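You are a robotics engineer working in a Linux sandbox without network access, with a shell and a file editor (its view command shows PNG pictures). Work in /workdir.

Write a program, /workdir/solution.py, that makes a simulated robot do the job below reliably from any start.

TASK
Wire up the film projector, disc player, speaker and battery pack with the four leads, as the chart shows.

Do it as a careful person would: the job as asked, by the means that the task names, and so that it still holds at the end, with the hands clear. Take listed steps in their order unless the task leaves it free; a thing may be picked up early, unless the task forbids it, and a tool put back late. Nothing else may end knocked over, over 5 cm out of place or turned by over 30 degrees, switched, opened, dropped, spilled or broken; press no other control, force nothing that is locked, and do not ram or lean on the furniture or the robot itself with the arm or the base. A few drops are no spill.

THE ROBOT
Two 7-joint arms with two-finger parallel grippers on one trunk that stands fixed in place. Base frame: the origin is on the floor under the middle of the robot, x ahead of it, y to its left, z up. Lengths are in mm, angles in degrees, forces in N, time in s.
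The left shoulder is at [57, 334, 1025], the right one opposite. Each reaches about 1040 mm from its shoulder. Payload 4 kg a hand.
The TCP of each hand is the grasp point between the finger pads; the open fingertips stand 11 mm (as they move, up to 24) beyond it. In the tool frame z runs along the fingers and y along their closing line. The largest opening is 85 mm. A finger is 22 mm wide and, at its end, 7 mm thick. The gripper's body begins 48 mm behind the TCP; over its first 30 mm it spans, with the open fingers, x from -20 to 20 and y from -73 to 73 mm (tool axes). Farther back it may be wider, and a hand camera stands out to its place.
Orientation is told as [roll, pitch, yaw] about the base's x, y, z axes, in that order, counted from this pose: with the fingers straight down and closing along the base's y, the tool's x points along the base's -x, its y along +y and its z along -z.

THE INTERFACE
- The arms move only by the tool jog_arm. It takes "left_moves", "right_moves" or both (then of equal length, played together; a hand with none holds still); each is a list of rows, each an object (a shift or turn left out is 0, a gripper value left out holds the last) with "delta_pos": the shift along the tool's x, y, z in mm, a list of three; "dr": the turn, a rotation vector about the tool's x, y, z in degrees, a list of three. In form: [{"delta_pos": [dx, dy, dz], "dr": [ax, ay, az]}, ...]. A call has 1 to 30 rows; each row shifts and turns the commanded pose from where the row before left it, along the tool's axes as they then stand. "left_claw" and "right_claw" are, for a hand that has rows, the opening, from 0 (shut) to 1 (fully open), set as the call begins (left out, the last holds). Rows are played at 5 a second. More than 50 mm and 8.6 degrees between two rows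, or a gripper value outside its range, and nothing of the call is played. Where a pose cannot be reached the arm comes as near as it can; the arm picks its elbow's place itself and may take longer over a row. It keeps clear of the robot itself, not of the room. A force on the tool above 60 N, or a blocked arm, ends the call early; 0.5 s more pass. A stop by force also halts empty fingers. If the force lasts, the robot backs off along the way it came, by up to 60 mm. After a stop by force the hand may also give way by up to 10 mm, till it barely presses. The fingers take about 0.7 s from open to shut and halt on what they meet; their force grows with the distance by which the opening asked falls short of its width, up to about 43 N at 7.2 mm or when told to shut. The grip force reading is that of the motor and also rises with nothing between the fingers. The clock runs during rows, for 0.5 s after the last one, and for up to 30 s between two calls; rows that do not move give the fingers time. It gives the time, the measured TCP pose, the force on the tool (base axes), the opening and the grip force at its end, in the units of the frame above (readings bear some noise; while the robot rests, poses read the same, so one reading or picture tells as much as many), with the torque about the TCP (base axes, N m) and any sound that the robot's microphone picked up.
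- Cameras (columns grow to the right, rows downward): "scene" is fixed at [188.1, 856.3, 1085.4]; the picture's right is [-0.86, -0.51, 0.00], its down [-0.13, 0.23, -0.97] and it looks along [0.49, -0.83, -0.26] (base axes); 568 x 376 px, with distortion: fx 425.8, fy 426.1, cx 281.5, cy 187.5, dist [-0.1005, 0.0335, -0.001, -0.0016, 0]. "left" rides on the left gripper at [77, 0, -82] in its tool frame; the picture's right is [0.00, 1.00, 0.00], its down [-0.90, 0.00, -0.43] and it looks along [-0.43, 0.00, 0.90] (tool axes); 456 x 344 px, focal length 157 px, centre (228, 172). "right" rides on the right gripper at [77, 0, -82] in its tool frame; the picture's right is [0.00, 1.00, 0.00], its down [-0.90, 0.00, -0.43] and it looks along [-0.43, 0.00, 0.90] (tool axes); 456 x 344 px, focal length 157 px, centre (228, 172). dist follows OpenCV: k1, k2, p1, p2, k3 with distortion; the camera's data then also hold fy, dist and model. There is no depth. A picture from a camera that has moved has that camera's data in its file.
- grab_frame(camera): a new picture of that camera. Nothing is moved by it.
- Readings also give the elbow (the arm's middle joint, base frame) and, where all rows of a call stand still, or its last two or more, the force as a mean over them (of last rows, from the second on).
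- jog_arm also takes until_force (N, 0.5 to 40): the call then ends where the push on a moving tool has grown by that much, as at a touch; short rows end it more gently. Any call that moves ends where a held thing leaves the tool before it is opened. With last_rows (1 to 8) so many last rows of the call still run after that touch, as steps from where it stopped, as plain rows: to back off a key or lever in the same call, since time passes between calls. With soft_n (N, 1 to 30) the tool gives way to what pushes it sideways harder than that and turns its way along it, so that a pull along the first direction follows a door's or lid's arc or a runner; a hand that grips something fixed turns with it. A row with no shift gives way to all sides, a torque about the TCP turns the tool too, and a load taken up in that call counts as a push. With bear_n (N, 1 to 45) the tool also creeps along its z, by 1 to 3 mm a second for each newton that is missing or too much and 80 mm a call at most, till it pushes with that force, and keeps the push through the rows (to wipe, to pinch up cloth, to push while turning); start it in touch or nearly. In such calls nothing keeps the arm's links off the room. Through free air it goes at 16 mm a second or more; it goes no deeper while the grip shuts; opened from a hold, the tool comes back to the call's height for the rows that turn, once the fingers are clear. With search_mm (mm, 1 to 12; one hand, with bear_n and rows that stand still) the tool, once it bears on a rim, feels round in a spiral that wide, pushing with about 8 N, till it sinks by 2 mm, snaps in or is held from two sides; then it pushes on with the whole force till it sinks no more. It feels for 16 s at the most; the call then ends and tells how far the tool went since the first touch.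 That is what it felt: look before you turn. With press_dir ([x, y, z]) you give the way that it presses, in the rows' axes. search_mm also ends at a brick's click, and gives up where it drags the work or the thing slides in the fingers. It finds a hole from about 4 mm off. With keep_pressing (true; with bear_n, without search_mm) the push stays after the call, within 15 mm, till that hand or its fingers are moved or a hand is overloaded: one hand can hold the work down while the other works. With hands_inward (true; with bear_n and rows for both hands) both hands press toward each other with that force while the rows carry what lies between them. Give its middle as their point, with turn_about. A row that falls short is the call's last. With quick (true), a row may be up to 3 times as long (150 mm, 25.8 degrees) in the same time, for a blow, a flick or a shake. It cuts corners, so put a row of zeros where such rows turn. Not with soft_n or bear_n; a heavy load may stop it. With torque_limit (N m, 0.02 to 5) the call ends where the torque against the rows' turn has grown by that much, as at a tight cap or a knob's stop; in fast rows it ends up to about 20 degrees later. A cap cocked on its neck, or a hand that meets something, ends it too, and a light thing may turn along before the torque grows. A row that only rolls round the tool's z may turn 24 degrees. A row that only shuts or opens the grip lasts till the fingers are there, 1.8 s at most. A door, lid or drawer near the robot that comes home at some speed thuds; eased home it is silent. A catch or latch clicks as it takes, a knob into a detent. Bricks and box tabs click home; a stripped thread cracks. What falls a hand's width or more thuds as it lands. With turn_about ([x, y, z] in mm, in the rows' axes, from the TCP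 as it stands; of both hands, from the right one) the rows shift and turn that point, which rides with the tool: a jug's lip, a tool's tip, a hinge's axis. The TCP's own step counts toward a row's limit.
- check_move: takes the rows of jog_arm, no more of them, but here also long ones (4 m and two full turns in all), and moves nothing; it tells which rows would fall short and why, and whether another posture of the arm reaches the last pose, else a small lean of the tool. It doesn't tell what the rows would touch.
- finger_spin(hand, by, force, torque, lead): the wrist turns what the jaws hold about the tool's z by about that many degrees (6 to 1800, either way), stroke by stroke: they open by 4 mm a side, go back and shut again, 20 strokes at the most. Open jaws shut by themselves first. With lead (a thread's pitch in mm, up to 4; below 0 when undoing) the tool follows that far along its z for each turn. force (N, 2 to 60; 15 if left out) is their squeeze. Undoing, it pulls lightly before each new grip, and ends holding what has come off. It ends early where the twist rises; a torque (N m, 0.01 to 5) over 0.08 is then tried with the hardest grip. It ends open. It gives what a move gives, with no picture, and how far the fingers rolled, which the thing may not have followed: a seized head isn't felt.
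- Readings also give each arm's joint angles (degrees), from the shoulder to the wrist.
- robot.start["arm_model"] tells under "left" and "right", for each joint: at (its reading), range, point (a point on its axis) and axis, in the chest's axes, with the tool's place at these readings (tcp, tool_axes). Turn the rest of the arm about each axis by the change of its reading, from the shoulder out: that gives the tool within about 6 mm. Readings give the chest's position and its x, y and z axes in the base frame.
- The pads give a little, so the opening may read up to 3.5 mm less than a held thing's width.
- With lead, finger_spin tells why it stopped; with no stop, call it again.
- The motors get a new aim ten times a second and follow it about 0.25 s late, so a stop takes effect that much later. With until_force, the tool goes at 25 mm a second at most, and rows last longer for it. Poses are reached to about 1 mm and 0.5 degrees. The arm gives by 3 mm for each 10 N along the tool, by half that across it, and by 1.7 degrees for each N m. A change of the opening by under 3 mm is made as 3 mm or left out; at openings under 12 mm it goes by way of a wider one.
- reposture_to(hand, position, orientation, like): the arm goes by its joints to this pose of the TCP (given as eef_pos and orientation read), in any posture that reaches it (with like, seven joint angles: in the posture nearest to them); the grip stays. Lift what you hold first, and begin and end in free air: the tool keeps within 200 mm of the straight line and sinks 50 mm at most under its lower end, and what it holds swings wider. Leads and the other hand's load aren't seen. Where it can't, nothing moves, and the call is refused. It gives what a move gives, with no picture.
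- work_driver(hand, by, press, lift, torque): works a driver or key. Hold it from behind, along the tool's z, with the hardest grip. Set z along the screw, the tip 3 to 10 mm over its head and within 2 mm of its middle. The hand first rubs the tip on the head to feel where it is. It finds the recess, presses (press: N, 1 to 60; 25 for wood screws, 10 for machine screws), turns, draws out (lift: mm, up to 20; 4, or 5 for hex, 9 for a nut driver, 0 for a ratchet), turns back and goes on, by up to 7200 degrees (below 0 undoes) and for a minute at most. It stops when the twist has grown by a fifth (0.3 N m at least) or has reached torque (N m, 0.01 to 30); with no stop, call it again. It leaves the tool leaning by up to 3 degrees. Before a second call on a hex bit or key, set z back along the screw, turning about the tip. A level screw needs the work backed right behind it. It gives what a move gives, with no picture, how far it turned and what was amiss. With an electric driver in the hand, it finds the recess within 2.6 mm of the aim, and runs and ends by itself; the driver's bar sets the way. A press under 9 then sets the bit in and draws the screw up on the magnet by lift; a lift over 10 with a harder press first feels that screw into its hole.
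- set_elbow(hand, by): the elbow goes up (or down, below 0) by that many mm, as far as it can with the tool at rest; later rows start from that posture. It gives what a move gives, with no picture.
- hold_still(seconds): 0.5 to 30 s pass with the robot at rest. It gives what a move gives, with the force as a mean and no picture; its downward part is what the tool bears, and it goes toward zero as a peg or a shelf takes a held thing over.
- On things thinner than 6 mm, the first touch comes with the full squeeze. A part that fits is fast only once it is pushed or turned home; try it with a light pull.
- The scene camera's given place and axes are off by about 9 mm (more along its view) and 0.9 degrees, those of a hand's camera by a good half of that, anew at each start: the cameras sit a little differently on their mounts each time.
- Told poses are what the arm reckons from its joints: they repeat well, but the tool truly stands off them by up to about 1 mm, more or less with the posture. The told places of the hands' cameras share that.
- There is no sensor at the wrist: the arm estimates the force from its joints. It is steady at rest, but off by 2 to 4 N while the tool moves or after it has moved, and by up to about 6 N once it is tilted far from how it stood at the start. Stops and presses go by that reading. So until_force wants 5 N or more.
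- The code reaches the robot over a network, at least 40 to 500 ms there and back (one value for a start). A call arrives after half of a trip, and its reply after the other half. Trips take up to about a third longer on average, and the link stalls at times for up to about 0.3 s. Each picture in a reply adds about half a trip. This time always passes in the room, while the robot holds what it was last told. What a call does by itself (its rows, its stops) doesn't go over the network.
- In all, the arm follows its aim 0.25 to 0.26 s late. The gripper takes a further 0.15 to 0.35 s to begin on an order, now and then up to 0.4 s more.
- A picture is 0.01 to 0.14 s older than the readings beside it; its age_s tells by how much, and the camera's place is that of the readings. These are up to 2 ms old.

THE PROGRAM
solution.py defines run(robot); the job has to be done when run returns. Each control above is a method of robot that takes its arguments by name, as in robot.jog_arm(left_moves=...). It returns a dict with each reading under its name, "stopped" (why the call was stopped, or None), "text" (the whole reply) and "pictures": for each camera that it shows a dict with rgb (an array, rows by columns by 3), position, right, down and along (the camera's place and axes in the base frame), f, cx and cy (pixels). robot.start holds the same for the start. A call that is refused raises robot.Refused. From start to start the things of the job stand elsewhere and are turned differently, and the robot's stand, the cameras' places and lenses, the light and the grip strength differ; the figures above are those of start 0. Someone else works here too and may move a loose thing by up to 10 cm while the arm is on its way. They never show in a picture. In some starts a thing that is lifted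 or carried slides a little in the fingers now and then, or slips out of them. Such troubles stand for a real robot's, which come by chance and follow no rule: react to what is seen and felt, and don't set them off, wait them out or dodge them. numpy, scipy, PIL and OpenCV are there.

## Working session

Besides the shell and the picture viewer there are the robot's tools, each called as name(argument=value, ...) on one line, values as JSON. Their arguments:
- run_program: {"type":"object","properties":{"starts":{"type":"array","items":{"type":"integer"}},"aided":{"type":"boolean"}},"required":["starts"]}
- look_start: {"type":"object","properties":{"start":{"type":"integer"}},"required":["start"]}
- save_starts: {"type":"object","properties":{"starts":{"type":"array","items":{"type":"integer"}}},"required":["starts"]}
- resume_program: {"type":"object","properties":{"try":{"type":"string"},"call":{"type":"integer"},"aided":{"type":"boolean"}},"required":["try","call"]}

Start 0 reads:
t: 0.0
left_eef_pos: [466.9, 278.4, 1075.3]
left_orientation: [0.0, -0.1, 0.0]
left_contact_force: [0.0, 0.0, 0.0]
left_torque: [0.0, 0.0, 0.0]
left_grip_width: 85.2
left_gripper_force: 0.1
left_joint angles: [-35.9, 25.8, -66.5, 83.9, 23.6, 85.6, 149.8]
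left_elbow: [198.7, 442.0, 1406.1]
right_eef_pos: [433.7, -152.8, 1087.2]
right_orientation: [0.0, 0.0, 0.0]
right_contact_force: [0.0, 0.0, 0.0]
right_torque: [0.0, 0.0, 0.0]
right_grip_width: 85.2
right_gripper_force: 0.1
right_joint angles: [-3.6, 18.2, -40.5, 81.7, 11.7, 84.4, 143.4]
right_elbow: [186.0, -345.0, 1426.2]
chest position: [0.1, -0.1, 1024.7]
chest axes: [[1.0, 0.0, 0.0], [0.0, 1.0, 0.0], [0.0, 0.0, 1.0]]
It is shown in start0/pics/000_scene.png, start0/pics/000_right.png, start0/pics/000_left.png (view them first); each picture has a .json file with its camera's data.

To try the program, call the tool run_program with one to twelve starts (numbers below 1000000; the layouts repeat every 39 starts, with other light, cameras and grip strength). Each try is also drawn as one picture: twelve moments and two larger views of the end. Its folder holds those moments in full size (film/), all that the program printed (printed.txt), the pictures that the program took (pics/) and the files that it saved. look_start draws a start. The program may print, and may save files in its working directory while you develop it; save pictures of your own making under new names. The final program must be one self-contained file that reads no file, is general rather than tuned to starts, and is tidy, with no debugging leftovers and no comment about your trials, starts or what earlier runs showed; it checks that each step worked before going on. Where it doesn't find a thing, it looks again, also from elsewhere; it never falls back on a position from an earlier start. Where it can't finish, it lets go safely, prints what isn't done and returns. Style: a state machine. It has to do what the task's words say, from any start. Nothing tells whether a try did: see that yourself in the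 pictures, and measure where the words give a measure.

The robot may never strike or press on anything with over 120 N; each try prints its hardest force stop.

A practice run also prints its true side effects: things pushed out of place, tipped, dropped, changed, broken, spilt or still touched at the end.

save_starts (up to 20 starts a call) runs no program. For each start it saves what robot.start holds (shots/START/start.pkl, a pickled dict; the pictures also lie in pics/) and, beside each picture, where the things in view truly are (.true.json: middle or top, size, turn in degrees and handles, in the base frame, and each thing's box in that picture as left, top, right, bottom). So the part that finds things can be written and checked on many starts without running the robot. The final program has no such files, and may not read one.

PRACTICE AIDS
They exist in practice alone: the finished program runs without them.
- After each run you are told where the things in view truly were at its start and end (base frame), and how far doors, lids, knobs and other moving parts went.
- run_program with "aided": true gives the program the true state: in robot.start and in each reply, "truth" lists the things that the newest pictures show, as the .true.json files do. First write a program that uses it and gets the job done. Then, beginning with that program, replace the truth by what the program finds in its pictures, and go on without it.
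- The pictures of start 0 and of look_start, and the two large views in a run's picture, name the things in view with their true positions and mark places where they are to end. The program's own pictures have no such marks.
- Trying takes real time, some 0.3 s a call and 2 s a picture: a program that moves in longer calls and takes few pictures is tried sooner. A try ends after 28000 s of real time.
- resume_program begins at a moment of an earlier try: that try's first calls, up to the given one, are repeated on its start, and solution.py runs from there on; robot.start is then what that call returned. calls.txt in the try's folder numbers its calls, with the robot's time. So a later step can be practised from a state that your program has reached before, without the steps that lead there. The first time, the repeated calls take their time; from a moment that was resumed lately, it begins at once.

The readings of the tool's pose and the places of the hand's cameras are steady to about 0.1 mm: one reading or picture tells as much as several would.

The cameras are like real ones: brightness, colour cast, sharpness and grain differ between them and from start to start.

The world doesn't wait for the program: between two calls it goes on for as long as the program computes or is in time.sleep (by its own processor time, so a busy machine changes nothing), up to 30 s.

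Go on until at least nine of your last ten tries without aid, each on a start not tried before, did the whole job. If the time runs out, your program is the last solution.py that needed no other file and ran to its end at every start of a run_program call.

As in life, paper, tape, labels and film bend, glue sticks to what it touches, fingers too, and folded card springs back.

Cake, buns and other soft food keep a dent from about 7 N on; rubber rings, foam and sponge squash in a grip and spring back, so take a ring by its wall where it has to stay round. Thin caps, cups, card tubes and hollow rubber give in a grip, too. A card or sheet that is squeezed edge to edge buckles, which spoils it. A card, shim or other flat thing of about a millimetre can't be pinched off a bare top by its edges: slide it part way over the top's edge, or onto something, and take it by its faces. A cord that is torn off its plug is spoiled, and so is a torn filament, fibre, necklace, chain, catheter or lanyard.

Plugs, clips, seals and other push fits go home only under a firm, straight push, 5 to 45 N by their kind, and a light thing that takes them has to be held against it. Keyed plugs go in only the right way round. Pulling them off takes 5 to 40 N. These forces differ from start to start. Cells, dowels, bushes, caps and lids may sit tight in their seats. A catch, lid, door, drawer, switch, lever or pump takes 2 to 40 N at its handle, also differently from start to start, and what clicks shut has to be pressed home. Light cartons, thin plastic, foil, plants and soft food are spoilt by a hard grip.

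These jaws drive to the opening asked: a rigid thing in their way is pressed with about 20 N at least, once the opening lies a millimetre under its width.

```bash
cd /workdir; ls -laR . | head -50; for f in start0/pics/*.json; do echo $f; cat $f; echo; done; nproc; free -g; python3 -c "import sys; print(sys.version)"; pip list 2>/dev/null
```

```text
.:
total 16
drwxr-xr-x  4 agent agent 4096 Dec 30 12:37 .
drwxr-xr-x 22 root  root  4096 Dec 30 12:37 ..
drwxr-xr-x  2 agent agent 4096 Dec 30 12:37 pics
drwxr-xr-x  3 agent agent 4096 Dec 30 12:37 start0

./pics:
total 8
drwxr-xr-x 2 agent agent 4096 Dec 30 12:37 .
drwxr-xr-x 4 agent agent 4096 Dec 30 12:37 ..

./start0:
total 12
drwxr-xr-x 3 agent agent 4096 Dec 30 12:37 .
drwxr-xr-x 4 agent agent 4096 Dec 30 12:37 ..
drwxr-xr-x 2 agent agent 4096 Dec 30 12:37 pics

./start0/pics:
total 752
drwxr-xr-x 2 agent agent   4096 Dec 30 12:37 .
drwxr-xr-x 3 agent agent   4096 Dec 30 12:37 ..
-rw-r--r-- 1 agent agent    190 Jan  1  1970 000_left.json
-rw-r--r-- 1 agent agent 224770 Jan  1  1970 000_left.png
-rw-r--r-- 1 agent agent    194 Jan  1  1970 000_right.json
-rw-r--r-- 1 agent agent 215703 Jan  1  1970 000_right.png
-rw-r--r-- 1 agent agent    274 Jan  1  1970 000_scene.json
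-rw-r--r-- 1 agent agent 304939 Jan  1  1970 000_scene.png
start0/pics/000_left.json
{"position": [390.4, 277.8, 1156.8], "right": [-0.0011, 1.0, 0.0001], "down": [0.902, 0.001, 0.4317], "along": [0.4317, 0.0006, -0.902], "f": 157.4, "cx": 228.0, "cy": 172.0, "age_s": 0.038}
start0/pics/000_right.json
{"position": [357.5, -152.5, 1169.1], "right": [-0.0015, 1.0, 0.0002], "down": [0.9026, 0.0012, 0.4304], "along": [0.4304, 0.0009, -0.9026], "f": 157.4, "cx": 228.0, "cy": 172.0, "age_s": 0.028}
start0/pics/000_scene.json
{"position": [188.1, 856.3, 1085.4], "right": [-0.8594, -0.5114, 0.0], "down": [-0.134, 0.2252, -0.9651], "along": [0.4935, -0.8293, -0.262], "f": 425.8, "cx": 281.5, "cy": 187.5, "fy": 426.1, "dist": [-0.1005, 0.0335, -0.001, -0.0016, 0], "model": "radial", "age_s": 0.108}
2
               total        used        free      shared  buff/cache   available
Mem:               3           0           3           0           0           3
Swap:              0           0           0
3.13.15 (main, Aug  5 2026, 12:25:43) [GCC 15.3.0]
```

View /workdir/start0/pics/000_scene.png

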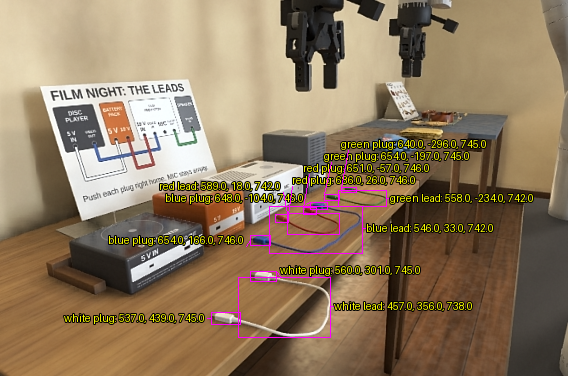

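View /workdir/start0/pics/000_right.png

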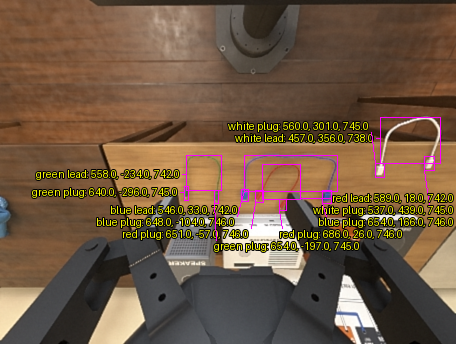

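View /workdir/start0/pics/000_left.png

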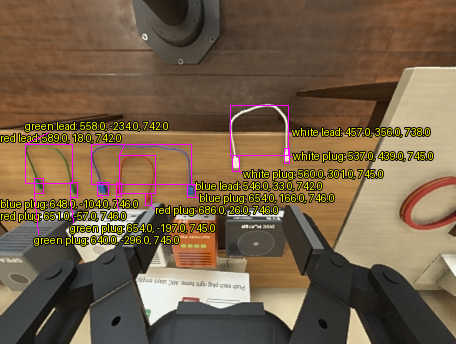

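save_starts(starts=[0,1,2,3,4,5,6,7,8,9,10,11,12,13,14,15,16,17,18,19])

```text
shots/0: start.pkl, pics/000_scene.true.json, pics/000_right.true.json, pics/000_left.true.json
shots/1: start.pkl, pics/000_scene.true.json, pics/000_right.true.json, pics/000_left.true.json
shots/2: start.pkl, pics/000_scene.true.json, pics/000_right.true.json, pics/000_left.true.json
shots/3: start.pkl, pics/000_scene.true.json, pics/000_right.true.json, pics/000_left.true.json
shots/4: start.pkl, pics/000_scene.true.json, pics/000_right.true.json, pics/000_left.true.json
shots/5: start.pkl, pics/000_scene.true.json, pics/000_right.true.json, pics/000_left.true.json
shots/6: start.pkl, pics/000_scene.true.json, pics/000_right.true.json, pics/000_left.true.json
shots/7: start.pkl, pics/000_scene.true.json, pics/000_right.true.json, pics/000_left.true.json
shots/8: start.pkl, pics/000_scene.true.json, pics/000_right.true.json, pics/000_left.true.json
shots/9: start.pkl, pics/000_scene.true.json, pics/000_right.true.json, pics/000_left.true.json
shots/10: start.pkl, pics/000_scene.true.json, pics/000_right.true.json, pics/000_left.true.json
shots/11: start.pkl, pics/000_scene.true.json, pics/000_right.true.json, pics/000_left.true.json
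shots/12: start.pkl, pics/000_scene.true.json, pics/000_right.true.json, pics/000_left.true.json
shots/13: start.pkl, pics/000_scene.true.json, pics/000_right.true.json, pics/000_left.true.json
shots/14: start.pkl, pics/000_scene.true.json, pics/000_right.true.json, pics/000_left.true.json
shots/15: start.pkl, pics/000_scene.true.json, pics/000_right.true.json, pics/000_left.true.json
shots/16: start.pkl, pics/000_scene.true.json, pics/000_right.true.json, pics/000_left.true.json
shots/17: start.pkl, pics/000_scene.true.json, pics/000_right.true.json, pics/000_left.true.json
shots/18: start.pkl, pics/000_scene.true.json, pics/000_right.true.json, pics/000_left.true.json
shots/19: start.pkl, pics/000_scene.true.json, pics/000_right.true.json, pics/000_left.true.json
```

```bash
cd /workdir; ls shots shots/0 shots/0/*; cat shots/0/pics/*scene.true.json; python3 -c "
import numpy, scipy, cv2, PIL; print(numpy.__version__, scipy.__version__, cv2.__version__, PIL.__version__)"
```

```text
shots/0/start.pkl

shots:
0
1
10
11
12
13
14
15
16
17
18
19
2
3
4
5
6
7
8
9

shots/0:
pics
start.pkl

shots/0/pics:
000_left.json
000_left.png
000_left.true.json
000_right.json
000_right.png
000_right.true.json
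000_scene.json
000_scene.png
000_scene.true.json
{"time_s": 0.0, "things": [{"name": "white lead", "centre": [457.0, 356.0, 738.0], "corners": [[419.0, 401.0, 733.0], [444.0, 291.0, 738.0], [539.0, 298.0, 745.0], [517.0, 436.0, 744.0]], "top_z": 745.0, "box": [238, 277, 330, 337]}, {"name": "white plug", "centre": [537.0, 439.0, 745.0], "size": [13.0, 9.0, 44.0], "yaw": -81.0, "tilt": 90, "foot_top_z": [740.0, 749.0], "box": [211, 312, 240, 324]}, {"name": "white plug", "centre": [560.0, 301.0, 745.0], "size": [17.0, 10.0, 47.0], "yaw": -81.0, "tilt": 90, "foot_top_z": [740.0, 750.0], "box": [250, 271, 276, 281]}, {"name": "blue lead", "centre": [546.0, 33.0, 742.0], "corners": [[532.0, 159.0, 742.0], [537.0, -96.0, 742.0], [627.0, -104.0, 746.0], [632.0, 166.0, 746.0]], "top_z": 746.0, "box": [269, 206, 362, 253]}, {"name": "blue plug", "centre": [654.0, 166.0, 746.0], "size": [21.0, 12.0, 47.0], "yaw": -91.0, "tilt": 90, "foot_top_z": [740.0, 752.0], "box": [250, 235, 270, 245]}, {"name": "blue plug", "centre": [648.0, -104.0, 746.0], "size": [21.0, 12.0, 47.0], "yaw": -91.0, "tilt": 90, "foot_top_z": [740.0, 752.0], "box": [310, 202, 327, 209]}, {"name": "red lead", "centre": [589.0, 18.0, 742.0], "corners": [[547.0, 0.0, 742.0], [631.0, -48.0, 746.0], [666.0, 35.0, 746.0], [562.0, 59.0, 742.0]], "top_z": 746.0, "box": [287, 213, 339, 234]}, {"name": "red plug", "centre": [686.0, 26.0, 746.0], "size": [12.0, 12.0, 48.0], "yaw": -113.0, "tilt": 90, "foot_top_z": [740.0, 752.0], "box": [275, 214, 288, 222]}, {"name": "red plug", "centre": [651.0, -57.0, 746.0], "size": [12.0, 12.0, 48.0], "yaw": -113.0, "tilt": 90, "foot_top_z": [740.0, 752.0], "box": [303, 207, 316, 214]}, {"name": "green lead", "centre": [558.0, -234.0, 742.0], "corners": [[519.0, -270.0, 742.0], [617.0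, -292.0, 745.0], [630.0, -193.0, 745.0], [527.0, -193.0, 742.0]], "top_z": 745.0, "box": [338, 190, 386, 206]}, {"name": "green plug", "centre": [654.0, -197.0, 745.0], "size": [11.0, 11.0, 52.0], "yaw": -98.0, "tilt": 90, "foot_top_z": [740.0, 751.0], "box": [324, 194, 339, 200]}, {"name": "green plug", "centre": [640.0, -296.0, 745.0], "size": [11.0, 11.0, 52.0], "yaw": -98.0, "tilt": 90, "foot_top_z": [740.0, 751.0], "box": [341, 187, 356, 192]}]}2.3.5 1.16.1 4.12.0 12.3.0
```

save_starts(starts=[20,21,22,23,24,25,26,27,28,29,30,31,32,33,34,35,36,37,38])

```text
shots/20: start.pkl, pics/000_scene.true.json, pics/000_right.true.json, pics/000_left.true.json
shots/21: start.pkl, pics/000_scene.true.json, pics/000_right.true.json, pics/000_left.true.json
shots/22: start.pkl, pics/000_scene.true.json, pics/000_right.true.json, pics/000_left.true.json
shots/23: start.pkl, pics/000_scene.true.json, pics/000_right.true.json, pics/000_left.true.json
shots/24: start.pkl, pics/000_scene.true.json, pics/000_right.true.json, pics/000_left.true.json
shots/25: start.pkl, pics/000_scene.true.json, pics/000_right.true.json, pics/000_left.true.json
shots/26: start.pkl, pics/000_scene.true.json, pics/000_right.true.json, pics/000_left.true.json
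shots/27: start.pkl, pics/000_scene.true.json, pics/000_right.true.json, pics/000_left.true.json
shots/28: start.pkl, pics/000_scene.true.json, pics/000_right.true.json, pics/000_left.true.json
shots/29: start.pkl, pics/000_scene.true.json, pics/000_right.true.json, pics/000_left.true.json
shots/30: start.pkl, pics/000_scene.true.json, pics/000_right.true.json, pics/000_left.true.json
shots/31: start.pkl, pics/000_scene.true.json, pics/000_right.true.json, pics/000_left.true.json
shots/32: start.pkl, pics/000_scene.true.json, pics/000_right.true.json, pics/000_left.true.json
shots/33: start.pkl, pics/000_scene.true.json, pics/000_right.true.json, pics/000_left.true.json
shots/34: start.pkl, pics/000_scene.true.json, pics/000_right.true.json, pics/000_left.true.json
shots/35: start.pkl, pics/000_scene.true.json, pics/000_right.true.json, pics/000_left.true.json
shots/36: start.pkl, pics/000_scene.true.json, pics/000_right.true.json, pics/000_left.true.json
shots/37: start.pkl, pics/000_scene.true.json, pics/000_right.true.json, pics/000_left.true.json
shots/38: start.pkl, pics/000_scene.true.json, pics/000_right.true.json, pics/000_left.true.json
```

```bash
cd /workdir; python3 -c "
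import pickle, numpy as np
s=pickle.load(open('shots/0/start.pkl','rb'))
for k,v in s.items():
    if k=='pictures':
        for c,p in v.items(): print(c,{a:(b.shape if hasattr(b,'shape') and a=='rgb' else b) for a,b in p.items()})
    else: print(k,v)
"
mkdir -p tmp; python3 -c "
import cv2, numpy as np
im=cv2.imread('shots/0/pics/000_scene.png'); cv2.imwrite('tmp/s0.png',cv2.resize(im,None,fx=3,fy=3,interpolation=cv2.INTER_CUBIC))
"
```

```text
stopped None
text t: 0.0
left_eef_pos: [466.9, 278.4, 1075.3]
left_orientation: [0.0, -0.1, 0.0]
left_contact_force: [0.0, 0.0, 0.0]
left_torque: [0.0, 0.0, 0.0]
left_grip_width: 85.2
left_gripper_force: 0.1
left_joint angles: [-35.9, 25.8, -66.5, 83.9, 23.6, 85.6, 149.8]
left_elbow: [198.7, 442.0, 1406.1]
right_eef_pos: [433.7, -152.8, 1087.2]
right_orientation: [0.0, 0.0, 0.0]
right_contact_force: [0.0, 0.0, 0.0]
right_torque: [0.0, 0.0, 0.0]
right_grip_width: 85.2
right_gripper_force: 0.1
right_joint angles: [-3.6, 18.2, -40.5, 81.7, 11.7, 84.4, 143.4]
right_elbow: [186.0, -345.0, 1426.2]
chest position: [0.1, -0.1, 1024.7]
chest axes: [[1.0, 0.0, 0.0], [0.0, 1.0, 0.0], [0.0, 0.0, 1.0]]
t 0.0
left_eef_pos [466.9, 278.4, 1075.3]
left_orientation [0.0, -0.1, 0.0]
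left_contact_force [0.0, 0.0, 0.0]
left_torque [0.0, 0.0, 0.0]
left_grip_width 85.2
left_gripper_force 0.1
left_joint angles [-35.9, 25.8, -66.5, 83.9, 23.6, 85.6, 149.8]
left_elbow [198.7, 442.0, 1406.1]
right_eef_pos [433.7, -152.8, 1087.2]
right_orientation [0.0, 0.0, 0.0]
right_contact_force [0.0, 0.0, 0.0]
right_torque [0.0, 0.0, 0.0]
right_grip_width 85.2
right_gripper_force 0.1
right_joint angles [-3.6, 18.2, -40.5, 81.7, 11.7, 84.4, 143.4]
right_elbow [186.0, -345.0, 1426.2]
chest position [0.1, -0.1, 1024.7]
chest axes [[1.0, 0.0, 0.0], [0.0, 1.0, 0.0], [0.0, 0.0, 1.0]]
scene {'position': array([ 188.1,  856.3, 1085.4]), 'right': array([-0.8594, -0.5114,  0.    ]), 'down': array([-0.134 ,  0.2252, -0.9651]), 'along': array([ 0.4935, -0.8293, -0.262 ]), 'f': 425.8, 'cx': 281.5, 'cy': 187.5, 'fy': 426.1, 'dist': array([-0.1005,  0.0335, -0.001 , -0.0016,  0.    ]), 'model': 'radial', 'age_s': 0.108, 'rgb': (376, 568, 3)}
right {'position': array([ 357.5, -152.5, 1169.1]), 'right': array([-1.5e-03,  1.0e+00,  2.0e-04]), 'down': array([0.9026, 0.0012, 0.4304]), 'along': array([ 4.304e-01,  9.000e-04, -9.026e-01]), 'f': 157.4, 'cx': 228.0, 'cy': 172.0, 'age_s': 0.028, 'rgb': (344, 456, 3)}
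left {'position': array([ 390.4,  277.8, 1156.8]), 'right': array([-1.1e-03,  1.0e+00,  1.0e-04]), 'down': array([0.902 , 0.001 , 0.4317]), 'along': array([ 4.317e-01,  6.000e-04, -9.020e-01]), 'f': 157.4, 'cx': 228.0, 'cy': 172.0, 'age_s': 0.038, 'rgb': (344, 456, 3)}
arm_model {'left': {'at': [-35.89, 25.81, -66.51, 83.86, 23.64, 85.58, 149.75], 'range': [[-175.0, 175.0], [-126.0, 126.0], [-175.0, 175.0], [2.0, 145.0], [-175.0, 175.0], [-117.0, 117.0], [-175.0, 175.0]], 'point': [[60.0, 330.0, -128.4], [56.9, 334.4, 0.0], [127.3, 393.2, 189.4], [198.8, 441.8, 381.3], [375.5, 331.9, 368.0], [466.7, 278.6, 359.9], [466.7, 278.4, 192.4]], 'axis': [[0.0, 0.0, -1.0], [-0.5862, 0.8102, 0.0], [0.3527, 0.2552, 0.9002], [0.4352, 0.8069, -0.3993], [0.8613, -0.5023, -0.0764], [0.5038, 0.8638, 0.0006], [0.0009, 0.0001, -1.0]], 'slides': [False, False, False, False, False, False, False], 'tcp': [466.8, 278.4, 50.4], 'tool_axes': [[-1.0, 0.0001, -0.0009], [0.0001, 1.0, 0.0001], [0.0009, 0.0001, -1.0]]}, 'right': {'at': [-3.59, 18.15, -40.5, 81.7, 11.72, 84.43, 143.38], 'range': [[-175.0, 175.0], [-126.0, 126.0], [-175.0, 175.0], [2.0, 145.0], [-175.0, 175.0], [-117.0, 117.0], [-175.0, 175.0]], 'point': [[60.0, -330.0, -128.4], [59.7, -335.4, 0.0], [124.7, -345.8, 199.9], [186.5, -344.9, 401.1], [349.3, -216.0, 382.1], [433.8, -153.0, 371.8], [433.7, -152.8, 204.4]], 'axis': [[0.0, 0.0, 1.0], [0.0627, 0.998, 0.0], [-0.311, 0.0195, -0.9502], [-0.5683, 0.7975, 0.2024], [-0.7987, -0.5938, 0.0972], [-0.5966, 0.8025, 0.0002], [0.0003, 0.0, 1.0]], 'slides': [False, False, False, False, False, False, False], 'tcp': [433.6, -152.8, 62.3], 'tool_axes': [[-1.0, -0.0001, 0.0003], [-0.0001, 1.0, 0.0001], [-0.0003, 0.0, -1.0]]}}
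```

View /workdir/tmp/s0.png

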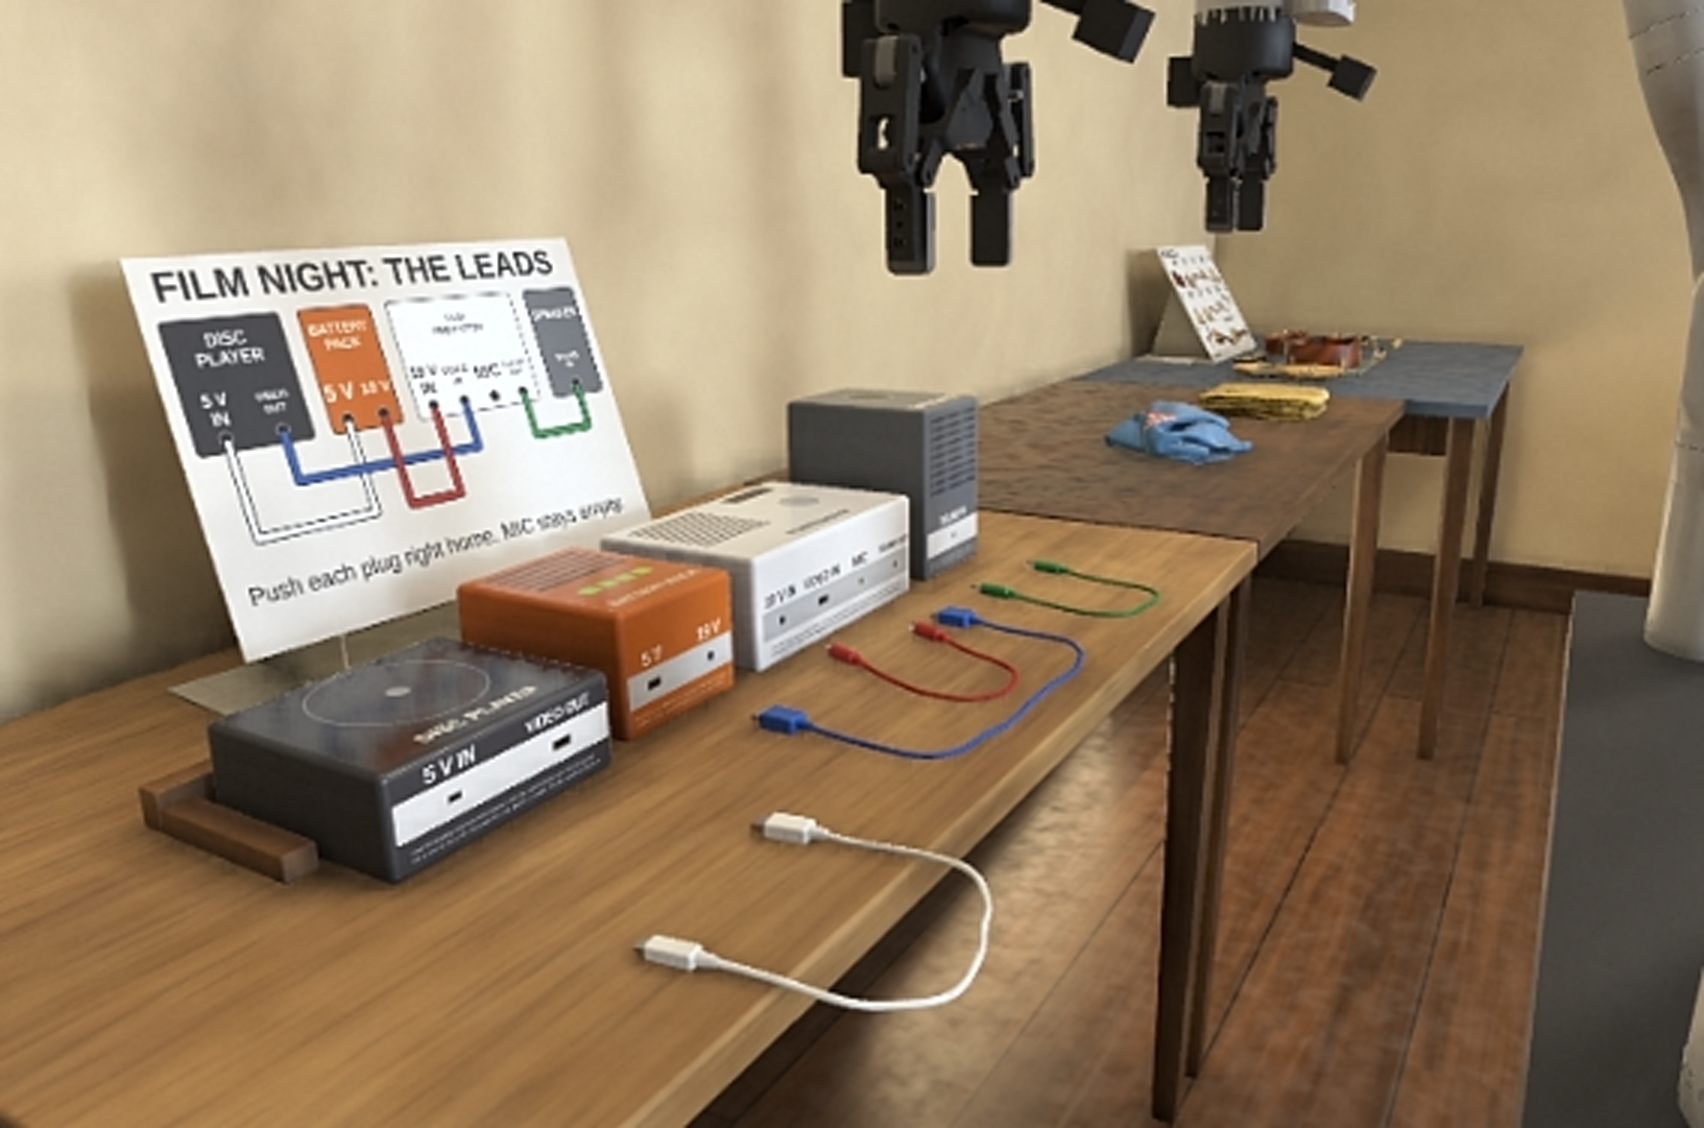

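```bash
cd /workdir; python3 -c "
import cv2, numpy as np
for g in range(0,39,9):
    ims=[]
    for s in range(g,g+9):
        if s<39:
            im=cv2.imread(f'shots/{s}/pics/000_scene.png'); im=cv2.resize(im,(568,376))
        else: im=np.zeros((376,568,3),np.uint8)
        cv2.putText(im,str(s),(5,25),0,0.9,(0,0,255),2); ims.append(im)
    cv2.imwrite(f'tmp/m{g}.png',np.vstack([np.hstack(ims[i:i+3]) for i in (0,3,6)]))
"
```

```text
(no output)
```

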